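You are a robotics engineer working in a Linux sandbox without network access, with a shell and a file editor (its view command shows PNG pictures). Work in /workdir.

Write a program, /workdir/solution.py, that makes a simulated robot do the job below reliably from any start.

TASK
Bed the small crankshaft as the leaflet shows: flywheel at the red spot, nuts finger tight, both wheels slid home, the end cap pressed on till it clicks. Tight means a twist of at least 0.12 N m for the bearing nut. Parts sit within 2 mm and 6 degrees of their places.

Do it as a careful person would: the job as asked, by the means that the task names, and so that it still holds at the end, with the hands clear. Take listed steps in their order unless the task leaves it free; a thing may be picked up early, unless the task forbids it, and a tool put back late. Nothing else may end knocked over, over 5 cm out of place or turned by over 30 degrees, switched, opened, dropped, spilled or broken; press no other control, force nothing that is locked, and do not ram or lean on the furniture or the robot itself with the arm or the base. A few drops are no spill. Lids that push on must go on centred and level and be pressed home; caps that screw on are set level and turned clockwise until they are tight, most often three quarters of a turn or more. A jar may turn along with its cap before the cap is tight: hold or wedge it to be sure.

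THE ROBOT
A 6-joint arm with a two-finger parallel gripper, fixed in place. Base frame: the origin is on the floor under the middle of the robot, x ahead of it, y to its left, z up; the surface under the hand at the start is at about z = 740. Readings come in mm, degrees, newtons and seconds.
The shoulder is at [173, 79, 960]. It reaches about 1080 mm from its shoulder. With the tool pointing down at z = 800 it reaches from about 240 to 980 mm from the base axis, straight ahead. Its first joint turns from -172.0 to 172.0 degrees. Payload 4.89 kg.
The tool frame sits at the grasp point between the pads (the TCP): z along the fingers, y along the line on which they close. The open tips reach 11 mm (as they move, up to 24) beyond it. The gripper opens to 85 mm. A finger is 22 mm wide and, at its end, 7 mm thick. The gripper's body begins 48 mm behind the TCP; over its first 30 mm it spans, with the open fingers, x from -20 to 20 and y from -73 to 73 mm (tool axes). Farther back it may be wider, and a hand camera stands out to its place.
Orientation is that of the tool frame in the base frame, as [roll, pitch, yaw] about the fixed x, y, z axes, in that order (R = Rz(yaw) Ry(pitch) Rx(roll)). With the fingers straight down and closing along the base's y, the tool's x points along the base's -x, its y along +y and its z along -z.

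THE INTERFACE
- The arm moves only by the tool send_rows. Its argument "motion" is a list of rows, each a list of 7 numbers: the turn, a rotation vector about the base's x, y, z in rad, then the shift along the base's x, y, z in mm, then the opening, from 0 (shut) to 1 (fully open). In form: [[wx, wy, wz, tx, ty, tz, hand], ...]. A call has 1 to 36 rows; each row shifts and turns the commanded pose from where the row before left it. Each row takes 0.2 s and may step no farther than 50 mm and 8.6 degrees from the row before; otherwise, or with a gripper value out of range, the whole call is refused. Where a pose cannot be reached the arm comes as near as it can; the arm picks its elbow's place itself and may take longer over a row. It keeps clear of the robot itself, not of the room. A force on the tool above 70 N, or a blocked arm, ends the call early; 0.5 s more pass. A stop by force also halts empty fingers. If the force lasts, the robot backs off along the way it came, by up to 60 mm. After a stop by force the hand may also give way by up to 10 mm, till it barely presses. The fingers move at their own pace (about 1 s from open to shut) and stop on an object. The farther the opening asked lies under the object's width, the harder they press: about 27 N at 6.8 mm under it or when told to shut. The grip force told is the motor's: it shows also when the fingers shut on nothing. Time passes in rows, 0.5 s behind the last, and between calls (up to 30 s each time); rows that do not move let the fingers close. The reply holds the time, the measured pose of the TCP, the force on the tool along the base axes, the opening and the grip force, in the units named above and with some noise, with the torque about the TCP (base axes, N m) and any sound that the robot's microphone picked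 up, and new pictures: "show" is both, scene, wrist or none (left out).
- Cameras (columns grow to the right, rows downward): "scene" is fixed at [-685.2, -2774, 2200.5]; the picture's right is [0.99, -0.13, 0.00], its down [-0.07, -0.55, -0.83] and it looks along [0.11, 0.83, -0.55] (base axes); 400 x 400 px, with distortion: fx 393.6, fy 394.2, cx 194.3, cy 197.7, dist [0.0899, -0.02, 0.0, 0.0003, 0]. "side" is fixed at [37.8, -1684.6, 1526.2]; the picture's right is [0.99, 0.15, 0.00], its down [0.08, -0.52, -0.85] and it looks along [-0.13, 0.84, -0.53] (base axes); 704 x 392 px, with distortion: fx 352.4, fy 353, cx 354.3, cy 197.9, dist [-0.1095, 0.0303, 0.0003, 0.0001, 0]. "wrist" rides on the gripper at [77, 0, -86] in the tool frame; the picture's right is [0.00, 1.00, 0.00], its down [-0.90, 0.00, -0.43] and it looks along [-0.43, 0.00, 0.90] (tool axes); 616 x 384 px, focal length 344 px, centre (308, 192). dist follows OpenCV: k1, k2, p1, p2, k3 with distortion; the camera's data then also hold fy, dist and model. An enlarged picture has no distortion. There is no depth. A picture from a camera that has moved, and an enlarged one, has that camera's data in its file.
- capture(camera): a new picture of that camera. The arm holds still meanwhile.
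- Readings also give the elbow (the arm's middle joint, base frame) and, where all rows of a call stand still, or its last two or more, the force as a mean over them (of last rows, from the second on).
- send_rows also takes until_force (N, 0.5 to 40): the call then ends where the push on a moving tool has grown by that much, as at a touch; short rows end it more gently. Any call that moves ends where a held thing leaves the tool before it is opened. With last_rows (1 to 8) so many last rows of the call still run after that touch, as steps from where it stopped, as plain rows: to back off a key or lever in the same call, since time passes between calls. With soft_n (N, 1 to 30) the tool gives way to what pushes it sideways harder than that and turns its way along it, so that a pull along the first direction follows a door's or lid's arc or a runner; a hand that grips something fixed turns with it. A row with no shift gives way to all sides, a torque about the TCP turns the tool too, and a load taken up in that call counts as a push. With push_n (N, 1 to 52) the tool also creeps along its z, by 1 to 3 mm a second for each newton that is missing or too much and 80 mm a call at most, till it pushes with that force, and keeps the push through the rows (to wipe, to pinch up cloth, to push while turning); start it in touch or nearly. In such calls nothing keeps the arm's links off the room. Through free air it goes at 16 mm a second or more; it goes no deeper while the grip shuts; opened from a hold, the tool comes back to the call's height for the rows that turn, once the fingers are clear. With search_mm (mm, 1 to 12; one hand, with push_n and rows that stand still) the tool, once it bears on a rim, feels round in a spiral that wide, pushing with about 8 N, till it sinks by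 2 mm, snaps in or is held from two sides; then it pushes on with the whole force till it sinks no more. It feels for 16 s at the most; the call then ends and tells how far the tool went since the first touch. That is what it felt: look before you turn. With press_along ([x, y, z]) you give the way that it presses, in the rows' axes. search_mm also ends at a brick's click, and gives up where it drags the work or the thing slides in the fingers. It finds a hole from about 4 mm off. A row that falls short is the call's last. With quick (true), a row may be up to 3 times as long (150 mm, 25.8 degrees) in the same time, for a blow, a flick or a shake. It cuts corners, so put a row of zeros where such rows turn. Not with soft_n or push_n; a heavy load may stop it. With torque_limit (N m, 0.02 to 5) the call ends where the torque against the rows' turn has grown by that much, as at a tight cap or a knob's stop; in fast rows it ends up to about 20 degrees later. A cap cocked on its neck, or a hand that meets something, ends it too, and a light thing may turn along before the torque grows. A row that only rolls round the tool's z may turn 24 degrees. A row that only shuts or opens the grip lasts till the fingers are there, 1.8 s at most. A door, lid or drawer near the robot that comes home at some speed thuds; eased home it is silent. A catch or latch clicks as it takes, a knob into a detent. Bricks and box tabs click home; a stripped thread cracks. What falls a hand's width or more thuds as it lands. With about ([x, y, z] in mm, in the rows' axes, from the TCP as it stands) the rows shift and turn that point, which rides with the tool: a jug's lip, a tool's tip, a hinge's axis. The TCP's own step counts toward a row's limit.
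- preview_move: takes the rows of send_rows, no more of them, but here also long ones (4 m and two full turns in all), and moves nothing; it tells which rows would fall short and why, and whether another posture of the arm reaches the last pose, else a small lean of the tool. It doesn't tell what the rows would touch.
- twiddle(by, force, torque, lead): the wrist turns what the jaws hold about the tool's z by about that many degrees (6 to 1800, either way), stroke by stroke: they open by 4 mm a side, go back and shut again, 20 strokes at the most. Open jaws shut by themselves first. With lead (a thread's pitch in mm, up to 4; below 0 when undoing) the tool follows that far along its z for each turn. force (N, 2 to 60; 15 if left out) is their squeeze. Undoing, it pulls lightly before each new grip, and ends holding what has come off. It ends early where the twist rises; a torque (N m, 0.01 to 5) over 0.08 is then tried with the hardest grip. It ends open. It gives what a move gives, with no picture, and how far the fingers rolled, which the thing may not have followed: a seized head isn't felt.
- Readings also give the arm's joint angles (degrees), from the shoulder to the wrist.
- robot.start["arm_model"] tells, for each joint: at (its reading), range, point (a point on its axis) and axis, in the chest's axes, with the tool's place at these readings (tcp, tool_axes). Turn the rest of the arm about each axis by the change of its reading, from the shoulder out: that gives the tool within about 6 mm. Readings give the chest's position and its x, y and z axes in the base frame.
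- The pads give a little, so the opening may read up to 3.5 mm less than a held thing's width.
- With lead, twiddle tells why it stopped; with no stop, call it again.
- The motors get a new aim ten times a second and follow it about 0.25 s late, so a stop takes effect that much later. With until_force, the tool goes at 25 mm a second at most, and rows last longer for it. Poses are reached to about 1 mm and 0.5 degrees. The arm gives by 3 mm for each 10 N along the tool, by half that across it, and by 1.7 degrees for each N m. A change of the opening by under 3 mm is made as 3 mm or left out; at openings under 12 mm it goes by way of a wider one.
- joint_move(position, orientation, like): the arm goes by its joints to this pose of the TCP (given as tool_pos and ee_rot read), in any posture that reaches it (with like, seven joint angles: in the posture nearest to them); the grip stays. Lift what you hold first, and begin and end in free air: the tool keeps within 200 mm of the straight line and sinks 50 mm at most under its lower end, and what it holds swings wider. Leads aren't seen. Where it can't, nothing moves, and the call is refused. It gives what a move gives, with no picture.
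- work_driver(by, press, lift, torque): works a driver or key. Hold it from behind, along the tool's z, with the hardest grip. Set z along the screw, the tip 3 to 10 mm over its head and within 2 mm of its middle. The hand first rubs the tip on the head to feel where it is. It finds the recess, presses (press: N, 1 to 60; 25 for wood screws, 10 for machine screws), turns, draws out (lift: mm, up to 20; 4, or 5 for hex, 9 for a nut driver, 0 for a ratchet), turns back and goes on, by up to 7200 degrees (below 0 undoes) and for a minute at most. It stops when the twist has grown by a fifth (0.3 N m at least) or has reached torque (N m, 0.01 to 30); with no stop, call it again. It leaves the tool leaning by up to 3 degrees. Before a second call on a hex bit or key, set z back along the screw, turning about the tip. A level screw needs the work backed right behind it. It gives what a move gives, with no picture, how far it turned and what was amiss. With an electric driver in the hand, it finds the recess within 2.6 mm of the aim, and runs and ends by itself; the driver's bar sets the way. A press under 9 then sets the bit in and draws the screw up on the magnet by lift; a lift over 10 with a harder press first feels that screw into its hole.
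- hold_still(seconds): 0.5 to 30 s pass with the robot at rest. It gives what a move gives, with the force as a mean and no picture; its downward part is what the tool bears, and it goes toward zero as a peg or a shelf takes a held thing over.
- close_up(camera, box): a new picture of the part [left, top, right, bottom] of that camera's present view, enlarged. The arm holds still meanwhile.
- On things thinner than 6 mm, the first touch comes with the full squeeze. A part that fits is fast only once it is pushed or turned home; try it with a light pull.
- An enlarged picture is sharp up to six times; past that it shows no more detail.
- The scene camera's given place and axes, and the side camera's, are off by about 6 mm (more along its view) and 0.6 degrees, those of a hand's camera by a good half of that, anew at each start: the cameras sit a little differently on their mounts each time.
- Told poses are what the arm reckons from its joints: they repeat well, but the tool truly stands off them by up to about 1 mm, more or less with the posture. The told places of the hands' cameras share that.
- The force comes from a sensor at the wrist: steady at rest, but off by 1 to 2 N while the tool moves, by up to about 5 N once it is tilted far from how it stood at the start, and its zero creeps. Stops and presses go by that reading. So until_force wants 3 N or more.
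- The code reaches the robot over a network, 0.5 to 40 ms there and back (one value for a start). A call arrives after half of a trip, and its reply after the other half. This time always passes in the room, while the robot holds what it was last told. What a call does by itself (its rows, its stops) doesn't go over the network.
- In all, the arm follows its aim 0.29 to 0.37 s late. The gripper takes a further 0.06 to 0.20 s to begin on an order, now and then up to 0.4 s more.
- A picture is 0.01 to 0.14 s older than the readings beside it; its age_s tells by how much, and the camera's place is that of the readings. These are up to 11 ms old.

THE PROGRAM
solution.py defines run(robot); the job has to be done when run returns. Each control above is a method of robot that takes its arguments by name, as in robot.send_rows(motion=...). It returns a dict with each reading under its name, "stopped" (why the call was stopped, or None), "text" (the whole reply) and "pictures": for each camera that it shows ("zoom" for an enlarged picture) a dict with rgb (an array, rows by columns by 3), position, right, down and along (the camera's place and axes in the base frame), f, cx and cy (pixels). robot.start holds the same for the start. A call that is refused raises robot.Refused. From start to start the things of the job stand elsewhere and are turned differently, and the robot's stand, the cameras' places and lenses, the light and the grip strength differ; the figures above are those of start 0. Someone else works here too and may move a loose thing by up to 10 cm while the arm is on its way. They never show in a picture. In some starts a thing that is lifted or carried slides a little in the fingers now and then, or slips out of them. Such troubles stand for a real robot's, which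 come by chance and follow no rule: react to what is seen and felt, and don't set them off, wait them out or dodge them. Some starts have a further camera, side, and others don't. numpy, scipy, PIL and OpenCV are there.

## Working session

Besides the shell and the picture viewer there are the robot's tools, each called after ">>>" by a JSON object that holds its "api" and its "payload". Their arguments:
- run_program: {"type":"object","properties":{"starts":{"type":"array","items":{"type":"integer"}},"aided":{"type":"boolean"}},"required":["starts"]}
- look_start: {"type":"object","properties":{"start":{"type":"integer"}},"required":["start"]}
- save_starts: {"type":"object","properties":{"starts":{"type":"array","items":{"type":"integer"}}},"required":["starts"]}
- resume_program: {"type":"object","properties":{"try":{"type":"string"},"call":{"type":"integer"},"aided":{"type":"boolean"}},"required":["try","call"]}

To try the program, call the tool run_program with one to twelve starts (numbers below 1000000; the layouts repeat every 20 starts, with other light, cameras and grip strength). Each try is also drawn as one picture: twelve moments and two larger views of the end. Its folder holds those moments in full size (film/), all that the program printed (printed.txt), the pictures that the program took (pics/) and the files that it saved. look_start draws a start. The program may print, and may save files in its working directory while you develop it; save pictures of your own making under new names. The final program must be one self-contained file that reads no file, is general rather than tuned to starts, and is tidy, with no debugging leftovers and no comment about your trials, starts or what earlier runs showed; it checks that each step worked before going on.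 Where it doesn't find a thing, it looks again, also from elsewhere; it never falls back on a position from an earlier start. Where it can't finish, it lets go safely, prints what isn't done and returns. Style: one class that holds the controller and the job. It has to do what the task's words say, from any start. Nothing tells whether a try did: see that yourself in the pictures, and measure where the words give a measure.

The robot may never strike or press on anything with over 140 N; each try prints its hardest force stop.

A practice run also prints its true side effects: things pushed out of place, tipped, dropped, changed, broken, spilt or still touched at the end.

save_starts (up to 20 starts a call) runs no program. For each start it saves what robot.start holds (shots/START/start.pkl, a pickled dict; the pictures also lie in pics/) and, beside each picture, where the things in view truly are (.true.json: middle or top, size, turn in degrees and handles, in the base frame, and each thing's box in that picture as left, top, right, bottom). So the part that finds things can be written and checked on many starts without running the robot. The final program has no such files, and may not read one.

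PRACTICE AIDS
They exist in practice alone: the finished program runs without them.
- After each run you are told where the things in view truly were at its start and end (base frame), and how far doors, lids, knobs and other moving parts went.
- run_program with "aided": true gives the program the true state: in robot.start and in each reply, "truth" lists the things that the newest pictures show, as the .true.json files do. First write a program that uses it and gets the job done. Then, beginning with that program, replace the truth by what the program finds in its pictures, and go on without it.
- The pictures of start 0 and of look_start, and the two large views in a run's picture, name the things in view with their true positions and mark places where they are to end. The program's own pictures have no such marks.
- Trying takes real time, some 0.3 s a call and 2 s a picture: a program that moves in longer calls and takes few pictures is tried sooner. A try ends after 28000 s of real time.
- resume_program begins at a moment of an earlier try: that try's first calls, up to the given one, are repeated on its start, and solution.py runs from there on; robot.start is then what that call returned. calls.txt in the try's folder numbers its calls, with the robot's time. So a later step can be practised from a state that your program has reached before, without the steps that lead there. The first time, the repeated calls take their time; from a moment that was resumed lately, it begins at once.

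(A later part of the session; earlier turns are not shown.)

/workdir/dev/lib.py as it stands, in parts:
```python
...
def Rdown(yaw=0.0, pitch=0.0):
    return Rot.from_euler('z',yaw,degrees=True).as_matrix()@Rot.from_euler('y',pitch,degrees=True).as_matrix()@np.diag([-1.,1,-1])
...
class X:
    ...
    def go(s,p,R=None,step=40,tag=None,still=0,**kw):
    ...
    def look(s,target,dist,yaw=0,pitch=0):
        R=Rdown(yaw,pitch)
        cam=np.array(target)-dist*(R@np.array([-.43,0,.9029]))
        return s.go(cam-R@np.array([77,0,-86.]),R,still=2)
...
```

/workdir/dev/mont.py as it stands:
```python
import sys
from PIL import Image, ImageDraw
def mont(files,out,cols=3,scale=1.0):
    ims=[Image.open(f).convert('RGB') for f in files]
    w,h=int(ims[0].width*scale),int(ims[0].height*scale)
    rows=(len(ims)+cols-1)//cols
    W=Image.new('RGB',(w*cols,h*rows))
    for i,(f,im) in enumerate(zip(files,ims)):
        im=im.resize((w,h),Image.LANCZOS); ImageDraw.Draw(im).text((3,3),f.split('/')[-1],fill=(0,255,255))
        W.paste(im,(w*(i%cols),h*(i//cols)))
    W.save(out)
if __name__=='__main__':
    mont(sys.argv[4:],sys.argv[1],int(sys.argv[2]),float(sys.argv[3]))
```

>>> {"api": "resume_program", "payload": {"try": "runs/011_start1", "call": 228, "aided": true}}

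```text
start 1: the program ran to its end; ended at 888 s after 79 calls; force stops 0; side effects: none; picture: runs/012_start1/film.png
truly, at the start (base frame, mm): small crankshaft middle [780.0, -143.0, 774.0], turned 180.0 degrees; half bearing middle [698.0, 44.0, 749.0], turned -99.0 degrees; bearing keep middle [844.0, 26.0, 745.0], turned 65.0 degrees; wick oiler middle [726.0, -90.0, 754.0], turned -21.0 degrees; half bearing middle [791.0, 252.0, 749.0], turned -85.0 degrees; half bearing middle [559.0, 148.0, 749.0], turned -72.0 degrees; bearing keep middle [873.0, 129.0, 745.0], turned -28.0 degrees; wick oiler middle [552.0, 23.0, 754.0], turned 114.0 degrees; flywheel middle [665.0, -364.0, 801.0], turned 90.0 degrees; road pinion middle [790.0, 185.0, 784.0], turned -90.0 degrees; bearing nut middle [752.0, 71.0, 745.0], turned 150.0 degrees; bearing nut middle [830.0, -88.0, 745.0], turned 86.0 degrees; bearing nut middle [853.0, -151.0, 745.0], turned 52.0 degrees; bearing nut middle [758.0, -319.0, 745.0], turned -62.0 degrees; end cap middle [795.0, -352.0, 784.0], turned 90.0 degrees
truly, at the end (base frame, mm): small crankshaft middle [659.0, -144.0, 805.0], turned 180.0 degrees; half bearing middle [660.0, -90.0, 806.0], turned -90.0 degrees; half bearing middle [660.0, -190.0, 824.0], turned -90.0 degrees; bearing keep middle [660.0, -190.0, 838.0], turned 0.0 degrees; wick oiler middle [660.0, -90.0, 848.0], turned -21.0 degrees; half bearing middle [660.0, -190.0, 806.0], turned -90.0 degrees; half bearing middle [660.0, -90.0, 824.0], turned -90.0 degrees; bearing keep middle [660.0, -90.0, 838.0], turned 0.0 degrees; wick oiler middle [660.0, -190.0, 848.0], turned 114.0 degrees; flywheel middle [660.0, -220.0, 814.0],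 turned 50.0 degrees; road pinion middle [660.0, -61.0, 814.0], turned -178.0 degrees; bearing nut middle [633.0, -190.0, 848.0], turned 149.0 degrees; bearing nut middle [687.0, -190.0, 848.0], turned 76.0 degrees; bearing nut middle [633.0, -90.0, 848.0], turned 24.0 degrees; bearing nut middle [758.0, -319.0, 745.0], turned -62.0 degrees; end cap middle [660.0, -244.0, 814.0], turned 1.0 degrees
 [0.1, -0.07, 0.0] w 22.1 30.5  {'mean force': [-0.48, -0.9, -1.84]}
on 844.5 [660.7, -249.9, 831.5] [-179.8, 15.1, -89.7] F [-1.0, -2.9, -1.3] T [-0.01, -0.07, 0.0] w 22.1 30.6  {'mean force': [-0.98, -2.58, -1.3]}
on 845.8 [660.5, -249.6, 831.7] [-179.7, 14.8, -89.7] F [-0.5, -7.9, -1.6] T [-0.12, -0.09, 0.0] w 22.1 31.1  {'mean force': [-0.38, -7.7, -1.71]}
on 847.1 [660.4, -248.7, 831.7] [-179.8, 14.6, -89.7] F [-1.2, -11.7, -3.1] T [-0.12, -0.03, 0.04] w 22.1 30.6  {'mean force': [-1.26, -11.01, -2.9], 'heard': 'snap'}
on 848.4 [660.3, -248.6, 831.7] [-179.8, 14.5, -89.8] F [-1.3, -16.6, -3.2] T [-0.16, -0.03, 0.04] w 22.1 30.6  {'mean force': [-1.21, -15.99, -3.23]}
[('small crankshaft', [659.0, -142.0, 805.0], 90), ('flywheel', [660.0, -218.0, 814.0], 91), ('end cap', [660.0, -241.0, 815.0], 90)]
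grip34 851.1 [660.5, -248.7, 831.7] [-179.8, 14.6, -89.7] F [-0.3, -0.5, -0.5] T [0.09, -0.06, -0.01] w 34.0 0.0  {'mean force': [-0.43, -0.84, -0.74]}
down 865.3 [790.6, 197.6, 801.3] [-179.8, 0.3, 90.1] F [0.0, 0.1, -0.1] T [-0.03, -0.02, 0.03] w 30.8 0.1  {}
grip0 866.6 [790.5, 197.6, 801.2] [-179.8, 0.3, 90.1] F [-0.6, -0.1, -0.3] T [-0.01, 0.0, 0.01] w 19.6 31.2  {'mean force': [-0.4, 0.16, -0.2]}
[('road pinion', [790.0, 184.0, 785.0], 90)]
off 869.8 [790.4, 227.9, 801.1] [-179.8, 0.3, 90.1] F [0.3, -0.4, -0.8] T [0.07, 0.01, 0.02] w 19.6 31.0  {'mean force': [0.25, -0.41, -0.9]}
[('road pinion', [790.0, 215.0, 784.0], 90)]
front 875.2 [660.3, -12.5, 832.3] [-179.8, 0.3, 90.1] F [0.2, -0.4, -1.2] T [0.09, -0.01, 0.03] w 19.6 30.4  {'mean force': [0.66, -0.32, -1.6]}
[('road pinion', [660.0, -26.0, 816.0], 90)]
on 877.0 [660.2, -22.2, 832.6] [-179.8, 0.2, 90.1] F [0.1, 0.1, -2.9] T [0.06, -0.02, 0.01] w 19.6 30.7  {}
on 878.8 [659.6, -32.2, 832.2] [-179.8, 0.2, 90.2] F [0.6, 0.4, -2.6] T [0.0, 0.0, 0.01] w 19.6 31.0  {}
on 880.5 [659.9, -42.1, 832.6] [-179.8, 0.2, 90.1] F [0.8, 0.9, -3.4] T [-0.02, 0.0, 0.01] w 19.6 31.2  {}
on 882.4 [660.4, -47.9, 832.3] [-179.8, -0.1, 90.2] F [0.1, 1.5, -2.4] T [-0.07, -0.01, 0.0] w 19.6 31.0 stopped in row 5: the force on the tool changed by as much a {}
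[('road pinion', [660.0, -61.0, 815.0], 89)]
grip32 883.6 [660.4, -48.0, 833.2] [-179.8, -0.1, 90.2] F [0.5, 0.2, -0.8] T [-0.04, 0.05, 0.01] w 31.9 0.0  {'mean force': [0.21, 0.58, -0.99]}
[('small crankshaft', [659.0, -144.0, 805.0], 90), ('flywheel', [660.0, -220.0, 814.0], 91), ('road pinion', [660.0, -61.0, 814.0], 90), ('end cap', [660.0, -244.0, 814.0], 90)]
```

```bash
cd /workdir; d=$(ls -d runs/* | tail -1); echo $d; cat $d/printed.txt | sed 's/: the force on.*much//' | cut -c1-200;  python3 dev/mont.py dev/a.png 4 .75 $d/[fcp]?.png $d/z.png
```

```text
runs/012_start1
down 785.4 [665.6, -364.8, 855.6] [-180.0, 0.2, 180.0] F [0.0, -0.1, -0.3] T [0.0, -0.04, 0.0] w 28.8 0.1  {}
grip0 786.7 [665.5, -364.8, 855.6] [-180.0, 0.2, 180.0] F [0.1, -0.1, -0.2] T [0.01, -0.01, 0.01] w 15.6 31.6  {'mean force': [0.09, -0.07, -0.04]}
[('flywheel', [665.0, -365.0, 802.0], 90)]
off 790.8 [665.3, -394.0, 855.9] [179.9, 0.1, 180.0] F [0.1, -0.1, -1.0] T [0.01, 0.0, 0.01] w 15.6 30.1  {'mean force': [0.29, 0.04, -0.82]}
[('flywheel', [665.0, -394.0, 802.0], 90)]
front 796.2 [660.4, -262.2, 869.5] [-180.0, 0.2, 180.0] F [0.5, -0.3, -4.3] T [0.04, 0.03, 0.03] w 15.6 30.8  {'mean force': [0.83, -0.51, -4.8]}
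[('flywheel', [660.0, -262.0, 815.0], 90)]
on 798.0 [660.5, -254.3, 870.0] [-180.0, 0.2, 180.0] F [0.0, -0.7, -4.6] T [0.08, -0.03, 0.0] w 15.6 30.8  {}
on 799.7 [660.9, -246.0, 868.9] [-179.7, 0.1, -180.0] F [0.3, -3.6, -5.7] T [-0.07, -0.02, 0.0] w 15.6 30.7  {}
on 801.4 [661.0, -237.6, 869.0] [-179.7, 0.1, -180.0] F [0.6, -3.1, -5.8] T [-0.12, 0.03, 0.01] w 15.6 30.7  {}
on 803.1 [660.4, -229.7, 869.0] [-179.7, 0.2, -180.0] F [0.5, -3.2, -4.5] T [-0.12, 0.02, 0.01] w 15.6 30.5  {}
[('flywheel', [660.0, -230.0, 815.0], 90)]
grip24 804.3 [661.0, -228.8, 869.8] [-179.7, 0.2, -180.0] F [0.3, -0.6, -0.8] T [0.07, 0.01, 0.0] w 24.4 0.0  {'mean force': [0.36, -1.26, -1.69]}
[('flywheel', [660.0, -230.0, 814.0], 90)]
[('flywheel', [660.0, -230.0, 814.0], 90)]
push 816.2 [660.3, -247.0, 834.9] [-179.8, 14.8, -89.8] F [-0.1, -9.4, -0.1] T [-0.08, -0.06, -0.04] w 16.3 0.1  {}
[ 660. -238.  815.]
[('small crankshaft', [659.0, -142.0, 805.0], 90), ('flywheel', [660.0, -218.0, 814.0], 91)]
down 823.4 [795.9, -359.8, 801.1] [-179.8, 15.2, -89.7] F [-0.2, -0.3, -0.2] T [0.05, -0.05, -0.01] w 34.4 0.1  {}
grip0 824.7 [795.8, -359.8, 801.0] [-179.8, 15.2, -89.7] F [-0.3, 0.0, 0.0] T [-0.01, -0.02, 0.01] w 22.1 30.8  {'mean force': [-0.24, -0.12, -0.15]}
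[('end cap', [796.0, -352.0, 784.0], 91)]
off 827.7 [795.3, -384.5, 800.9] [-179.8, 15.2, -89.7] F [-0.3, 0.3, -0.7] T [-0.02, -0.07, -0.01] w 22.1 31.0  {'mean force': [-0.24, 0.22, -0.63]}
[('end cap', [796.0, -377.0, 784.0], 91)]
front 832.7 [660.6, -267.0, 831.6] [-179.8, 15.2, -89.7] F [-0.3, 0.1, -0.8] T [-0.01, -0.08, -0.02] w 22.1 30.6  {'mean force': [0.08, -0.26, -1.32]}
[('end cap', [661.0, -260.0, 815.0], 91)]
on 834.1 [660.9, -265.0, 831.8] [-179.8, 15.2, -89.7] F [-0.3, -0.2, -1.0] T [0.03, -0.07, -0.01] w 22.1 30.6  {'mean force': [-0.29, -0.15, -1.02]}
on 835.4 [660.5, -262.7, 831.5] [-179.8, 15.2, -89.7] F [-0.4, -0.3, -1.0] T [0.04, -0.09, -0.01] w 22.1 30.5  {'mean force': [-0.44, -0.26, -1.1]}
on 836.7 [661.1, -261.0, 831.3] [-179.8, 15.2, -89.7] F [-0.4, -0.4, -1.1] T [0.07, -0.1, -0.02] w 22.1 30.3  {'mean force': [-0.3, -0.36, -1.14]}
on 838.0 [660.6, -259.0, 832.1] [-179.8, 15.2, -89.7] F [-0.3, -0.2, -0.9] T [0.04, -0.09, -0.01] w 22.1 30.4  {'mean force': [-0.25, -0.12, -1.06]}
on 839.3 [660.6, -258.1, 831.7] [-179.8, 15.0, -89.7] F [-1.3, -3.9, -1.8] T [-0.05, -0.07, 0.02] w 22.1 30.9  {'mean force': [-1.26, -3.38, -1.86]}
on 840.6 [660.4, -255.0, 831.5] [-179.8, 15.2, -89.7] F [-0.4, -0.5, -0.9] T [0.09, -0.09, -0.01] w 22.1 30.8  {'mean force': [-0.45, -0.44, -1.11]}
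on 841.9 [660.7, -253.0, 831.2] [-179.8, 15.2, -89.7] F [-1.0, -0.7, -1.2] T [0.07, -0.05, 0.01] w 22.1 30.5  {'mean force': [-0.91, -0.82, -1.13]}
on 843.2 [660.4, -251.0, 831.7] [-179.8, 15.2, -89.7] F [-0.3, -0.6, -1.3] T [0.1, -0.07, 0.0] w 22.1 30.5  {'mean force': [-0.48, -0.9, -1.84]}
on 844.5 [660.7, -249.9, 831.5] [-179.8, 15.1, -89.7] F [-1.0, -2.9, -1.3] T [-0.01, -0.07, 0.0] w 22.1 30.6  {'mean force': [-0.98, -2.58, -1.3]}
on 845.8 [660.5, -249.6, 831.7] [-179.7, 14.8, -89.7] F [-0.5, -7.9, -1.6] T [-0.12, -0.09, 0.0] w 22.1 31.1  {'mean force': [-0.38, -7.7, -1.71]}
on 847.1 [660.4, -248.7, 831.7] [-179.8, 14.6, -89.7] F [-1.2, -11.7, -3.1] T [-0.12, -0.03, 0.04] w 22.1 30.6  {'mean force': [-1.26, -11.01, -2.9], 'heard': 'snap'}
on 848.4 [660.3, -248.6, 831.7] [-179.8, 14.5, -89.8] F [-1.3, -16.6, -3.2] T [-0.16, -0.03, 0.04] w 22.1 30.6  {'mean force': [-1.21, -15.99, -3.23]}
[('small crankshaft', [659.0, -142.0, 805.0], 90), ('flywheel', [660.0, -218.0, 814.0], 91), ('end cap', [660.0, -241.0, 815.0], 90)]
grip34 851.1 [660.5, -248.7, 831.7] [-179.8, 14.6, -89.7] F [-0.3, -0.5, -0.5] T [0.09, -0.06, -0.01] w 34.0 0.0  {'mean force': [-0.43, -0.84, -0.74]}
down 865.3 [790.6, 197.6, 801.3] [-179.8, 0.3, 90.1] F [0.0, 0.1, -0.1] T [-0.03, -0.02, 0.03] w 30.8 0.1  {}
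grip0 866.6 [790.5, 197.6, 801.2] [-179.8, 0.3, 90.1] F [-0.6, -0.1, -0.3] T [-0.01, 0.0, 0.01] w 19.6 31.2  {'mean force': [-0.4, 0.16, -0.2]}
[('road pinion', [790.0, 184.0, 785.0], 90)]
off 869.8 [790.4, 227.9, 801.1] [-179.8, 0.3, 90.1] F [0.3, -0.4, -0.8] T [0.07, 0.01, 0.02] w 19.6 31.0  {'mean force': [0.25, -0.41, -0.9]}
[('road pinion', [790.0, 215.0, 784.0], 90)]
front 875.2 [660.3, -12.5, 832.3] [-179.8, 0.3, 90.1] F [0.2, -0.4, -1.2] T [0.09, -0.01, 0.03] w 19.6 30.4  {'mean force': [0.66, -0.32, -1.6]}
[('road pinion', [660.0, -26.0, 816.0], 90)]
on 877.0 [660.2, -22.2, 832.6] [-179.8, 0.2, 90.1] F [0.1, 0.1, -2.9] T [0.06, -0.02, 0.01] w 19.6 30.7  {}
on 878.8 [659.6, -32.2, 832.2] [-179.8, 0.2, 90.2] F [0.6, 0.4, -2.6] T [0.0, 0.0, 0.01] w 19.6 31.0  {}
on 880.5 [659.9, -42.1, 832.6] [-179.8, 0.2, 90.1] F [0.8, 0.9, -3.4] T [-0.02, 0.0, 0.01] w 19.6 31.2  {}
on 882.4 [660.4, -47.9, 832.3] [-179.8, -0.1, 90.2] F [0.1, 1.5, -2.4] T [-0.07, -0.01, 0.0] w 19.6 31.0 stopped in row 5 a {}
[('road pinion', [660.0, -61.0, 815.0], 89)]
grip32 883.6 [660.4, -48.0, 833.2] [-179.8, -0.1, 90.2] F [0.5, 0.2, -0.8] T [-0.04, 0.05, 0.01] w 31.9 0.0  {'mean force': [0.21, 0.58, -0.99]}
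[('small crankshaft', [659.0, -144.0, 805.0], 90), ('flywheel', [660.0, -220.0, 814.0], 91), ('road pinion', [660.0, -61.0, 814.0], 90), ('end cap', [660.0, -244.0, 814.0], 90)]
```

View /workdir/dev/a.png

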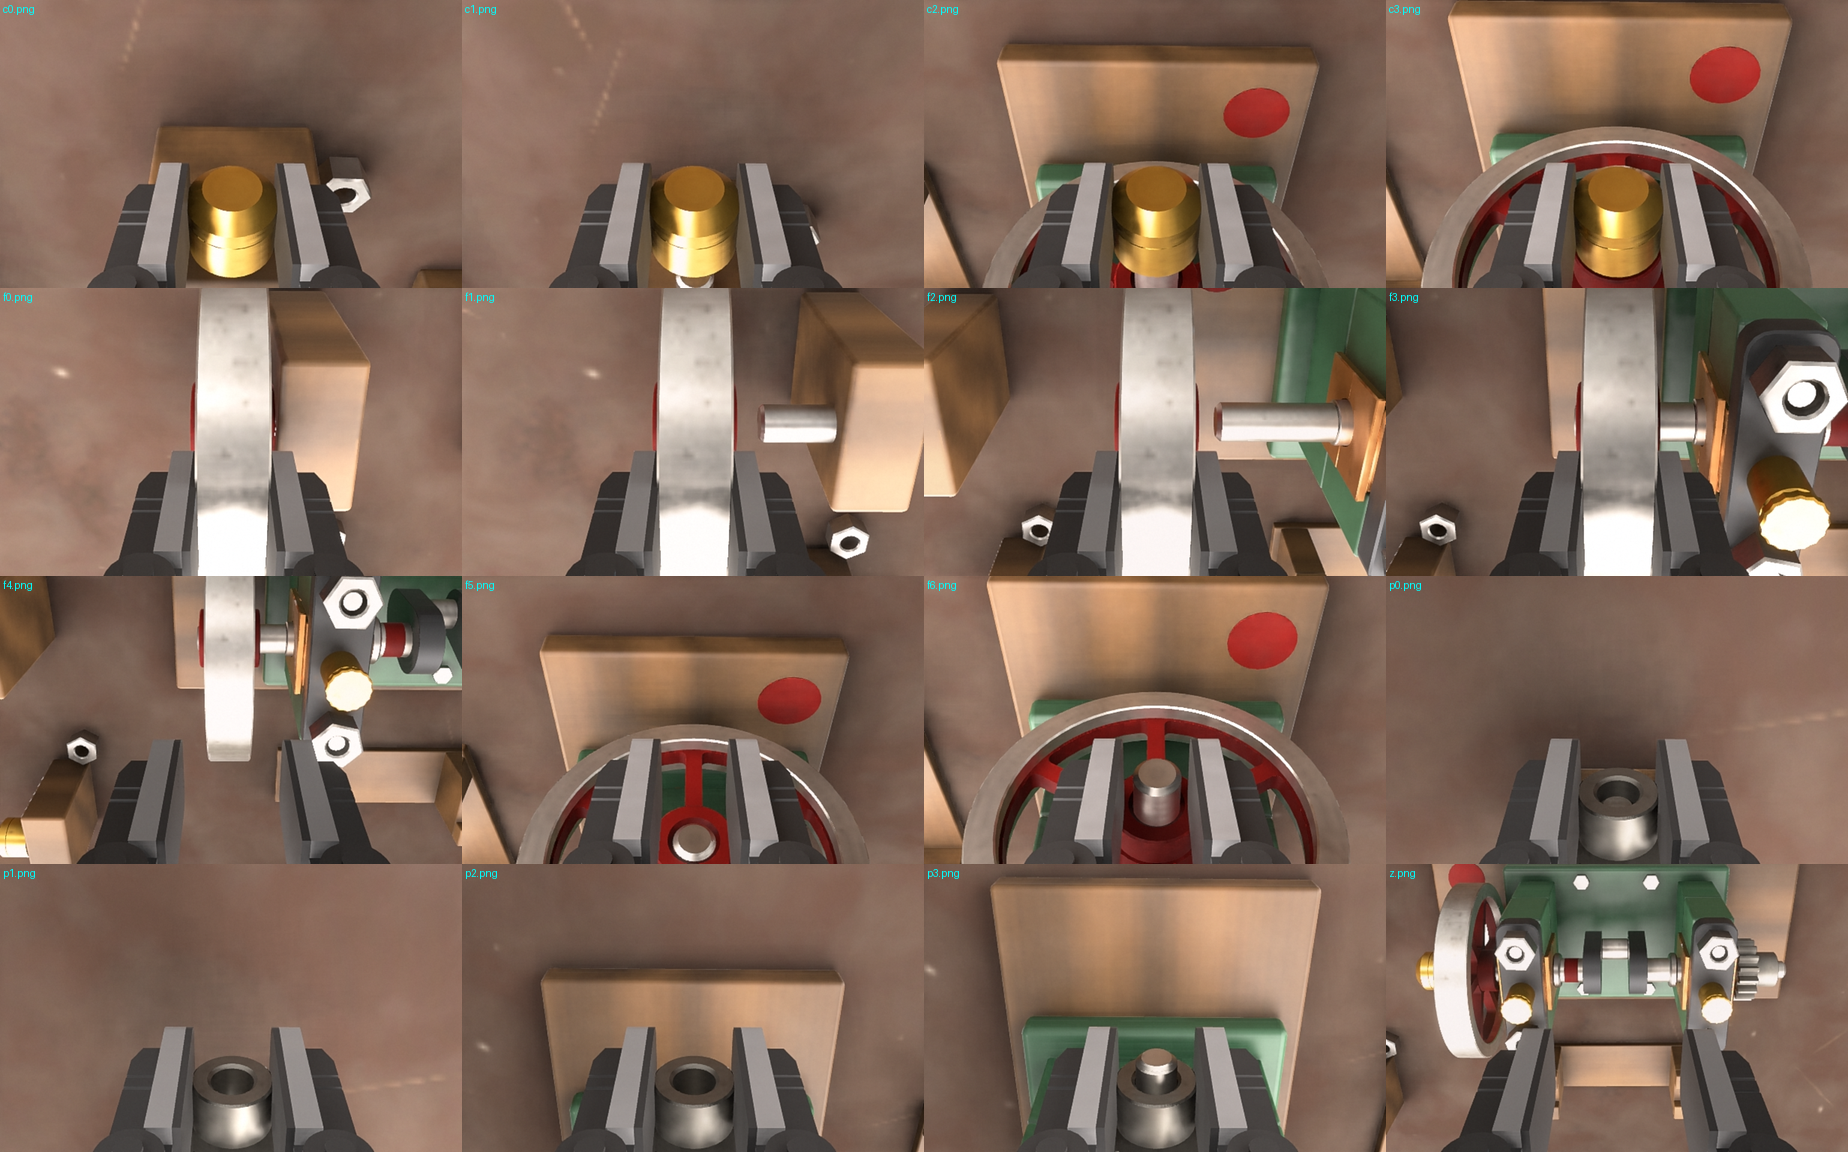

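```bash
cd /workdir; cat dev/lib.py > solution.py; cat >> solution.py <<'E'
def run(robot):
    x=X(robot); seen={}
    def shot(n,box=None):
        r=x.shot(n,box)
        for t in r['truth']: seen[(t['name'],tuple(t['centre']))]=t
    x.go([*x.p[:2],1150])
    for i,az in enumerate((-45,-10,25)):
        a=np.radians(az); x.go([500*np.cos(a),500*np.sin(a),1200],Rdown(az),still=2); shot(f'ov{i}')
    g=lambda n:[np.array(t['centre']) for t in seen.values() if t['name']==n][0]
    d=g('small crankshaft')-g('flywheel'); yaw=np.degrees(np.arctan2(d[1],d[0])-np.arctan2(221,115))
    K=Rot.from_euler('z',yaw,degrees=True).as_matrix(); B=g('flywheel')-K@[5,-224,61]; print('kit',B.round(1),round(yaw,1))
    for i,(y,pitch,dist,z) in enumerate([(0,0,330,2),(90,0,250,1.5),(-90,0,250,1.5),(0,-25,280,1.7),(0,10,190,1.2)]):
        x.look(B+[0,0,75],dist,yaw+y,pitch); shot(f'cal{i}',[308-308/z,192-192/z-20,308+308/z,192+192/z-20])
    i=0
    for X_,Ys in ((-260,(300,-100)),(-60,(-150,100,350)),(130,(350,100,-150))):
        for Y in Ys:
            c=B+K@[X_,Y,380]; R=Rdown(yaw); x.go(c-R@[77,0,-86],R,still=2); shot(f'sv{i}'); i+=1
    for t in list(seen.values()):
        if t['name'] in('leaflet','double gear'): continue
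        P=np.array(t['centre']); az=np.degrees(np.arctan2(P[1],P[0])); R=Rdown(az); big=t['name'] in('small crankshaft','flywheel')
        c=P+R@[35,0,0]; c[2]=740+(300 if big else 240)
        x.go([*x.p[:2],max(x.p[2],890)]); x.go(c-R@[77,0,-86],R,still=2); shot(f'cl{i}',[128,0,488,224]); i+=1
    pickle.dump((B,yaw,list(seen.values())),open('truth.pkl','wb'))
E
```

```text
(no output)
```

>>> {"api": "run_program", "payload": {"starts": [0,2,3,4,5,6,7,8,9,10], "aided": true}}

```text
start 0: the program ran to its end; ended at 102 s after 81 calls; force stops 0; side effects: none; picture: runs/013_start0/film.png
truly, at the start (base frame, mm): small crankshaft middle [680.0, -143.0, 774.0], turned 180.0 degrees; half bearing middle [684.0, 274.0, 749.0], turned -148.0 degrees; bearing keep middle [732.0, -7.0, 745.0], turned -84.0 degrees; half bearing middle [449.0, -40.0, 749.0], turned 35.0 degrees; half bearing middle [471.0, 157.0, 749.0], turned -65.0 degrees; bearing keep middle [321.0, 37.0, 745.0], turned 30.0 degrees; flywheel middle [565.0, -364.0, 801.0], turned 90.0 degrees; bearing nut middle [671.0, -274.0, 745.0], turned 97.0 degrees; bearing nut middle [758.0, -205.0, 745.0], turned -59.0 degrees; end cap middle [695.0, -352.0, 784.0], turned 90.0 degrees; double gear middle [540.0, -665.0, 755.0], turned -90.0 degrees; double gear middle [650.0, -665.0, 755.0], turned -90.0 degrees
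truly, at the end (base frame, mm): small crankshaft middle [680.0, -143.0, 774.0], turned 180.0 degrees; half bearing middle [684.0, 274.0, 749.0], turned -148.0 degrees; bearing keep middle [732.0, -7.0, 745.0], turned -84.0 degrees; half bearing middle [449.0, -40.0, 749.0], turned 35.0 degrees; half bearing middle [471.0, 157.0, 749.0], turned -65.0 degrees; bearing keep middle [321.0, 37.0, 745.0], turned 30.0 degrees; wick oiler middle [745.0, 154.0, 754.0], turned -22.0 degrees; flywheel middle [565.0, -364.0, 801.0], turned 90.0 degrees; road pinion middle [690.0, 185.0, 784.0], turned -90.0 degrees; end cap middle [695.0, -352.0, 784.0], turned 90.0 degrees; leaflet middle [899.0, -140.0, 873.0], turned -90.0 degrees
kit [ 560. -140.  740.] 0.0

start 2: the program crashed; ended at 9 s after 7 calls; force stops 0; side effects: none; picture: runs/013_start2/film.png
truly, at the start (base frame, mm): 
truly, at the end (base frame, mm): 
Traceback (most recent call last):
  File "solution.py", line 56, in run
    d=g('small crankshaft')-g('flywheel'); yaw=np.degrees(np.arctan2(d[1],d[0])-np.arctan2(221,115))
      ~^^^^^^^^^^^^^^^^^^^^
  File "solution.py", line 55, in <lambda>
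    g=lambda n:[np.array(t['centre']) for t in seen.values() if t['name']==n][0]
               ~~~~~~~~~~~~~~~~~~~~~~~~~~~~~~~~~~~~~~~~~~~~~~~~~~~~~~~~~~~~~~^^^
IndexError: list index out of range

start 3: the program crashed; ended at 11 s after 7 calls; force stops 0; side effects: none; picture: runs/013_start3/film.png
truly, at the start (base frame, mm): 
truly, at the end (base frame, mm): 
Traceback (most recent call last):
  File "solution.py", line 56, in run
    d=g('small crankshaft')-g('flywheel'); yaw=np.degrees(np.arctan2(d[1],d[0])-np.arctan2(221,115))
      ~^^^^^^^^^^^^^^^^^^^^
  File "solution.py", line 55, in <lambda>
    g=lambda n:[np.array(t['centre']) for t in seen.values() if t['name']==n][0]
               ~~~~~~~~~~~~~~~~~~~~~~~~~~~~~~~~~~~~~~~~~~~~~~~~~~~~~~~~~~~~~~^^^
IndexError: list index out of range

start 4: the program crashed; ended at 11 s after 7 calls; force stops 0; side effects: none; picture: runs/013_start4/film.png
truly, at the start (base frame, mm): 
truly, at the end (base frame, mm): 
Traceback (most recent call last):
  File "solution.py", line 56, in run
    d=g('small crankshaft')-g('flywheel'); yaw=np.degrees(np.arctan2(d[1],d[0])-np.arctan2(221,115))
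      ~^^^^^^^^^^^^^^^^^^^^
  File "solution.py", line 55, in <lambda>
    g=lambda n:[np.array(t['centre']) for t in seen.values() if t['name']==n][0]
               ~~~~~~~~~~~~~~~~~~~~~~~~~~~~~~~~~~~~~~~~~~~~~~~~~~~~~~~~~~~~~~^^^
IndexError: list index out of range

start 5: the program crashed; ended at 9 s after 7 calls; force stops 0; side effects: none; picture: runs/013_start5/film.png
truly, at the start (base frame, mm): 
truly, at the end (base frame, mm): 
Traceback (most recent call last):
  File "solution.py", line 56, in run
    d=g('small crankshaft')-g('flywheel'); yaw=np.degrees(np.arctan2(d[1],d[0])-np.arctan2(221,115))
      ~^^^^^^^^^^^^^^^^^^^^
  File "solution.py", line 55, in <lambda>
    g=lambda n:[np.array(t['centre']) for t in seen.values() if t['name']==n][0]
               ~~~~~~~~~~~~~~~~~~~~~~~~~~~~~~~~~~~~~~~~~~~~~~~~~~~~~~~~~~~~~~^^^
IndexError: list index out of range

start 6: the program crashed; ended at 11 s after 7 calls; force stops 0; side effects: none; picture: runs/013_start6/film.png
truly, at the start (base frame, mm): 
truly, at the end (base frame, mm): 
Traceback (most recent call last):
  File "solution.py", line 56, in run
    d=g('small crankshaft')-g('flywheel'); yaw=np.degrees(np.arctan2(d[1],d[0])-np.arctan2(221,115))
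      ~^^^^^^^^^^^^^^^^^^^^
  File "solution.py", line 55, in <lambda>
    g=lambda n:[np.array(t['centre']) for t in seen.values() if t['name']==n][0]
               ~~~~~~~~~~~~~~~~~~~~~~~~~~~~~~~~~~~~~~~~~~~~~~~~~~~~~~~~~~~~~~^^^
IndexError: list index out of range

start 7: the program ran to its end; ended at 109 s after 81 calls; force stops 0; side effects: none; picture: runs/013_start7/film.png
truly, at the start (base frame, mm): small crankshaft middle [780.0, -193.0, 774.0], turned -180.0 degrees; half bearing middle [967.0, 104.0, 749.0], turned -147.0 degrees; half bearing middle [619.0, -25.0, 749.0], turned -60.0 degrees; bearing keep middle [778.0, 62.0, 745.0], turned 46.0 degrees; half bearing middle [400.0, 30.0, 749.0], turned 122.0 degrees; half bearing middle [635.0, 73.0, 749.0], turned -123.0 degrees; bearing keep middle [713.0, 213.0, 745.0], turned -87.0 degrees; flywheel middle [665.0, -414.0, 801.0], turned 90.0 degrees; bearing nut middle [815.0, -8.0, 745.0], turned 140.0 degrees; bearing nut middle [834.0, -186.0, 745.0], turned -53.0 degrees; bearing nut middle [782.0, -411.0, 745.0], turned -85.0 degrees; end cap middle [795.0, -402.0, 784.0], turned 90.0 degrees
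truly, at the end (base frame, mm): small crankshaft middle [780.0, -193.0, 774.0], turned -180.0 degrees; half bearing middle [967.0, 104.0, 749.0], turned -147.0 degrees; half bearing middle [619.0, -25.0, 749.0], turned -60.0 degrees; bearing keep middle [778.0, 62.0, 745.0], turned 46.0 degrees; half bearing middle [400.0, 30.0, 749.0], turned 122.0 degrees; half bearing middle [635.0, 73.0, 749.0], turned -123.0 degrees; bearing keep middle [713.0, 213.0, 745.0], turned -87.0 degrees; flywheel middle [665.0, -414.0, 801.0], turned 90.0 degrees; bearing nut middle [782.0, -411.0, 745.0], turned -85.0 degrees; end cap middle [795.0, -402.0, 784.0], turned 90.0 degrees; leaflet middle [1006.0, -282.0, 873.0], turned -91.0 degrees; double gear middle [750.0, -715.0, 755.0], turned -90.0 degrees; double gear middle [640.0, -715.0, 755.0], turned -90.0 degrees; final drive gear middle [845.0, -780.0, 750.0], turned -90.0 degrees
kit [ 660. -190.  740.] 0.0

start 8: the program crashed; ended at 11 s after 7 calls; force stops 0; side effects: none; picture: runs/013_start8/film.png
truly, at the start (base frame, mm): 
truly, at the end (base frame, mm): 
Traceback (most recent call last):
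  File "solution.py", line 56, in run
    d=g('small crankshaft')-g('flywheel'); yaw=np.degrees(np.arctan2(d[1],d[0])-np.arctan2(221,115))
      ~^^^^^^^^^^^^^^^^^^^^
  File "solution.py", line 55, in <lambda>
    g=lambda n:[np.array(t['centre']) for t in seen.values() if t['name']==n][0]
               ~~~~~~~~~~~~~~~~~~~~~~~~~~~~~~~~~~~~~~~~~~~~~~~~~~~~~~~~~~~~~~^^^
IndexError: list index out of range

start 9: the program ran to its end; ended at 108 s after 81 calls; force stops 0; side effects: none; picture: runs/013_start9/film.png
truly, at the start (base frame, mm): small crankshaft middle [592.0, -511.0, 774.0], turned 135.0 degrees; half bearing middle [888.0, -317.0, 749.0], turned 86.0 degrees; half bearing middle [734.0, -367.0, 749.0], turned -119.0 degrees; bearing keep middle [833.0, -81.0, 745.0], turned -129.0 degrees; wick oiler middle [496.0, -242.0, 754.0], turned -169.0 degrees; half bearing middle [801.0, -228.0, 749.0], turned 179.0 degrees; half bearing middle [563.0, -255.0, 749.0], turned -135.0 degrees; bearing keep middle [857.0, -150.0, 745.0], turned 62.0 degrees; flywheel middle [354.0, -587.0, 801.0], turned 45.0 degrees; road pinion middle [830.0, -287.0, 784.0], turned -135.0 degrees; bearing nut middle [606.0, -579.0, 745.0], turned -46.0 degrees; bearing nut middle [433.0, -653.0, 745.0], turned 8.0 degrees; end cap middle [454.0, -670.0, 784.0], turned 45.0 degrees; double gear middle [124.0, -781.0, 755.0], turned -135.0 degrees; double gear middle [202.0, -859.0, 755.0], turned -135.0 degrees
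truly, at the end (base frame, mm): small crankshaft middle [592.0, -511.0, 774.0], turned 135.0 degrees; half bearing middle [888.0, -317.0, 749.0], turned 86.0 degrees; half bearing middle [734.0, -367.0, 749.0], turned -119.0 degrees; bearing keep middle [833.0, -81.0, 745.0], turned -129.0 degrees; half bearing middle [801.0, -228.0, 749.0], turned 179.0 degrees; half bearing middle [563.0, -255.0, 749.0], turned -135.0 degrees; bearing keep middle [857.0, -150.0, 745.0], turned 62.0 degrees; flywheel middle [354.0, -587.0, 801.0], turned 45.0 degrees; road pinion middle [830.0, -287.0, 784.0], turned -135.0 degrees; bearing nut middle [606.0, -579.0, 745.0], turned -46.0 degrees; bearing nut middle [433.0, -653.0, 745.0], turned 8.0 degrees; end cap middle [454.0, -670.0, 784.0], turned 45.0 degrees; leaflet middle [749.0, -664.0, 873.0], turned -135.0 degrees; double gear middle [202.0, -859.0, 755.0], turned -135.0 degrees; double gear middle [124.0, -781.0, 755.0], turned -135.0 degrees; final drive gear middle [223.0, -972.0, 750.0], turned -135.0 degrees
kit [ 508.3 -424.5  740. ] -44.8

start 10: the program crashed; ended at 10 s after 7 calls; force stops 0; side effects: none; picture: runs/013_start10/film.png
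truly, at the start (base frame, mm): 
truly, at the end (base frame, mm): 
Traceback (most recent call last):
  File "solution.py", line 56, in run
    d=g('small crankshaft')-g('flywheel'); yaw=np.degrees(np.arctan2(d[1],d[0])-np.arctan2(221,115))
      ~^^^^^^^^^^^^^^^^^^^^
  File "solution.py", line 55, in <lambda>
    g=lambda n:[np.array(t['centre']) for t in seen.values() if t['name']==n][0]
               ~~~~~~~~~~~~~~~~~~~~~~~~~~~~~~~~~~~~~~~~~~~~~~~~~~~~~~~~~~~~~~^^^
IndexError: list index out of range
```

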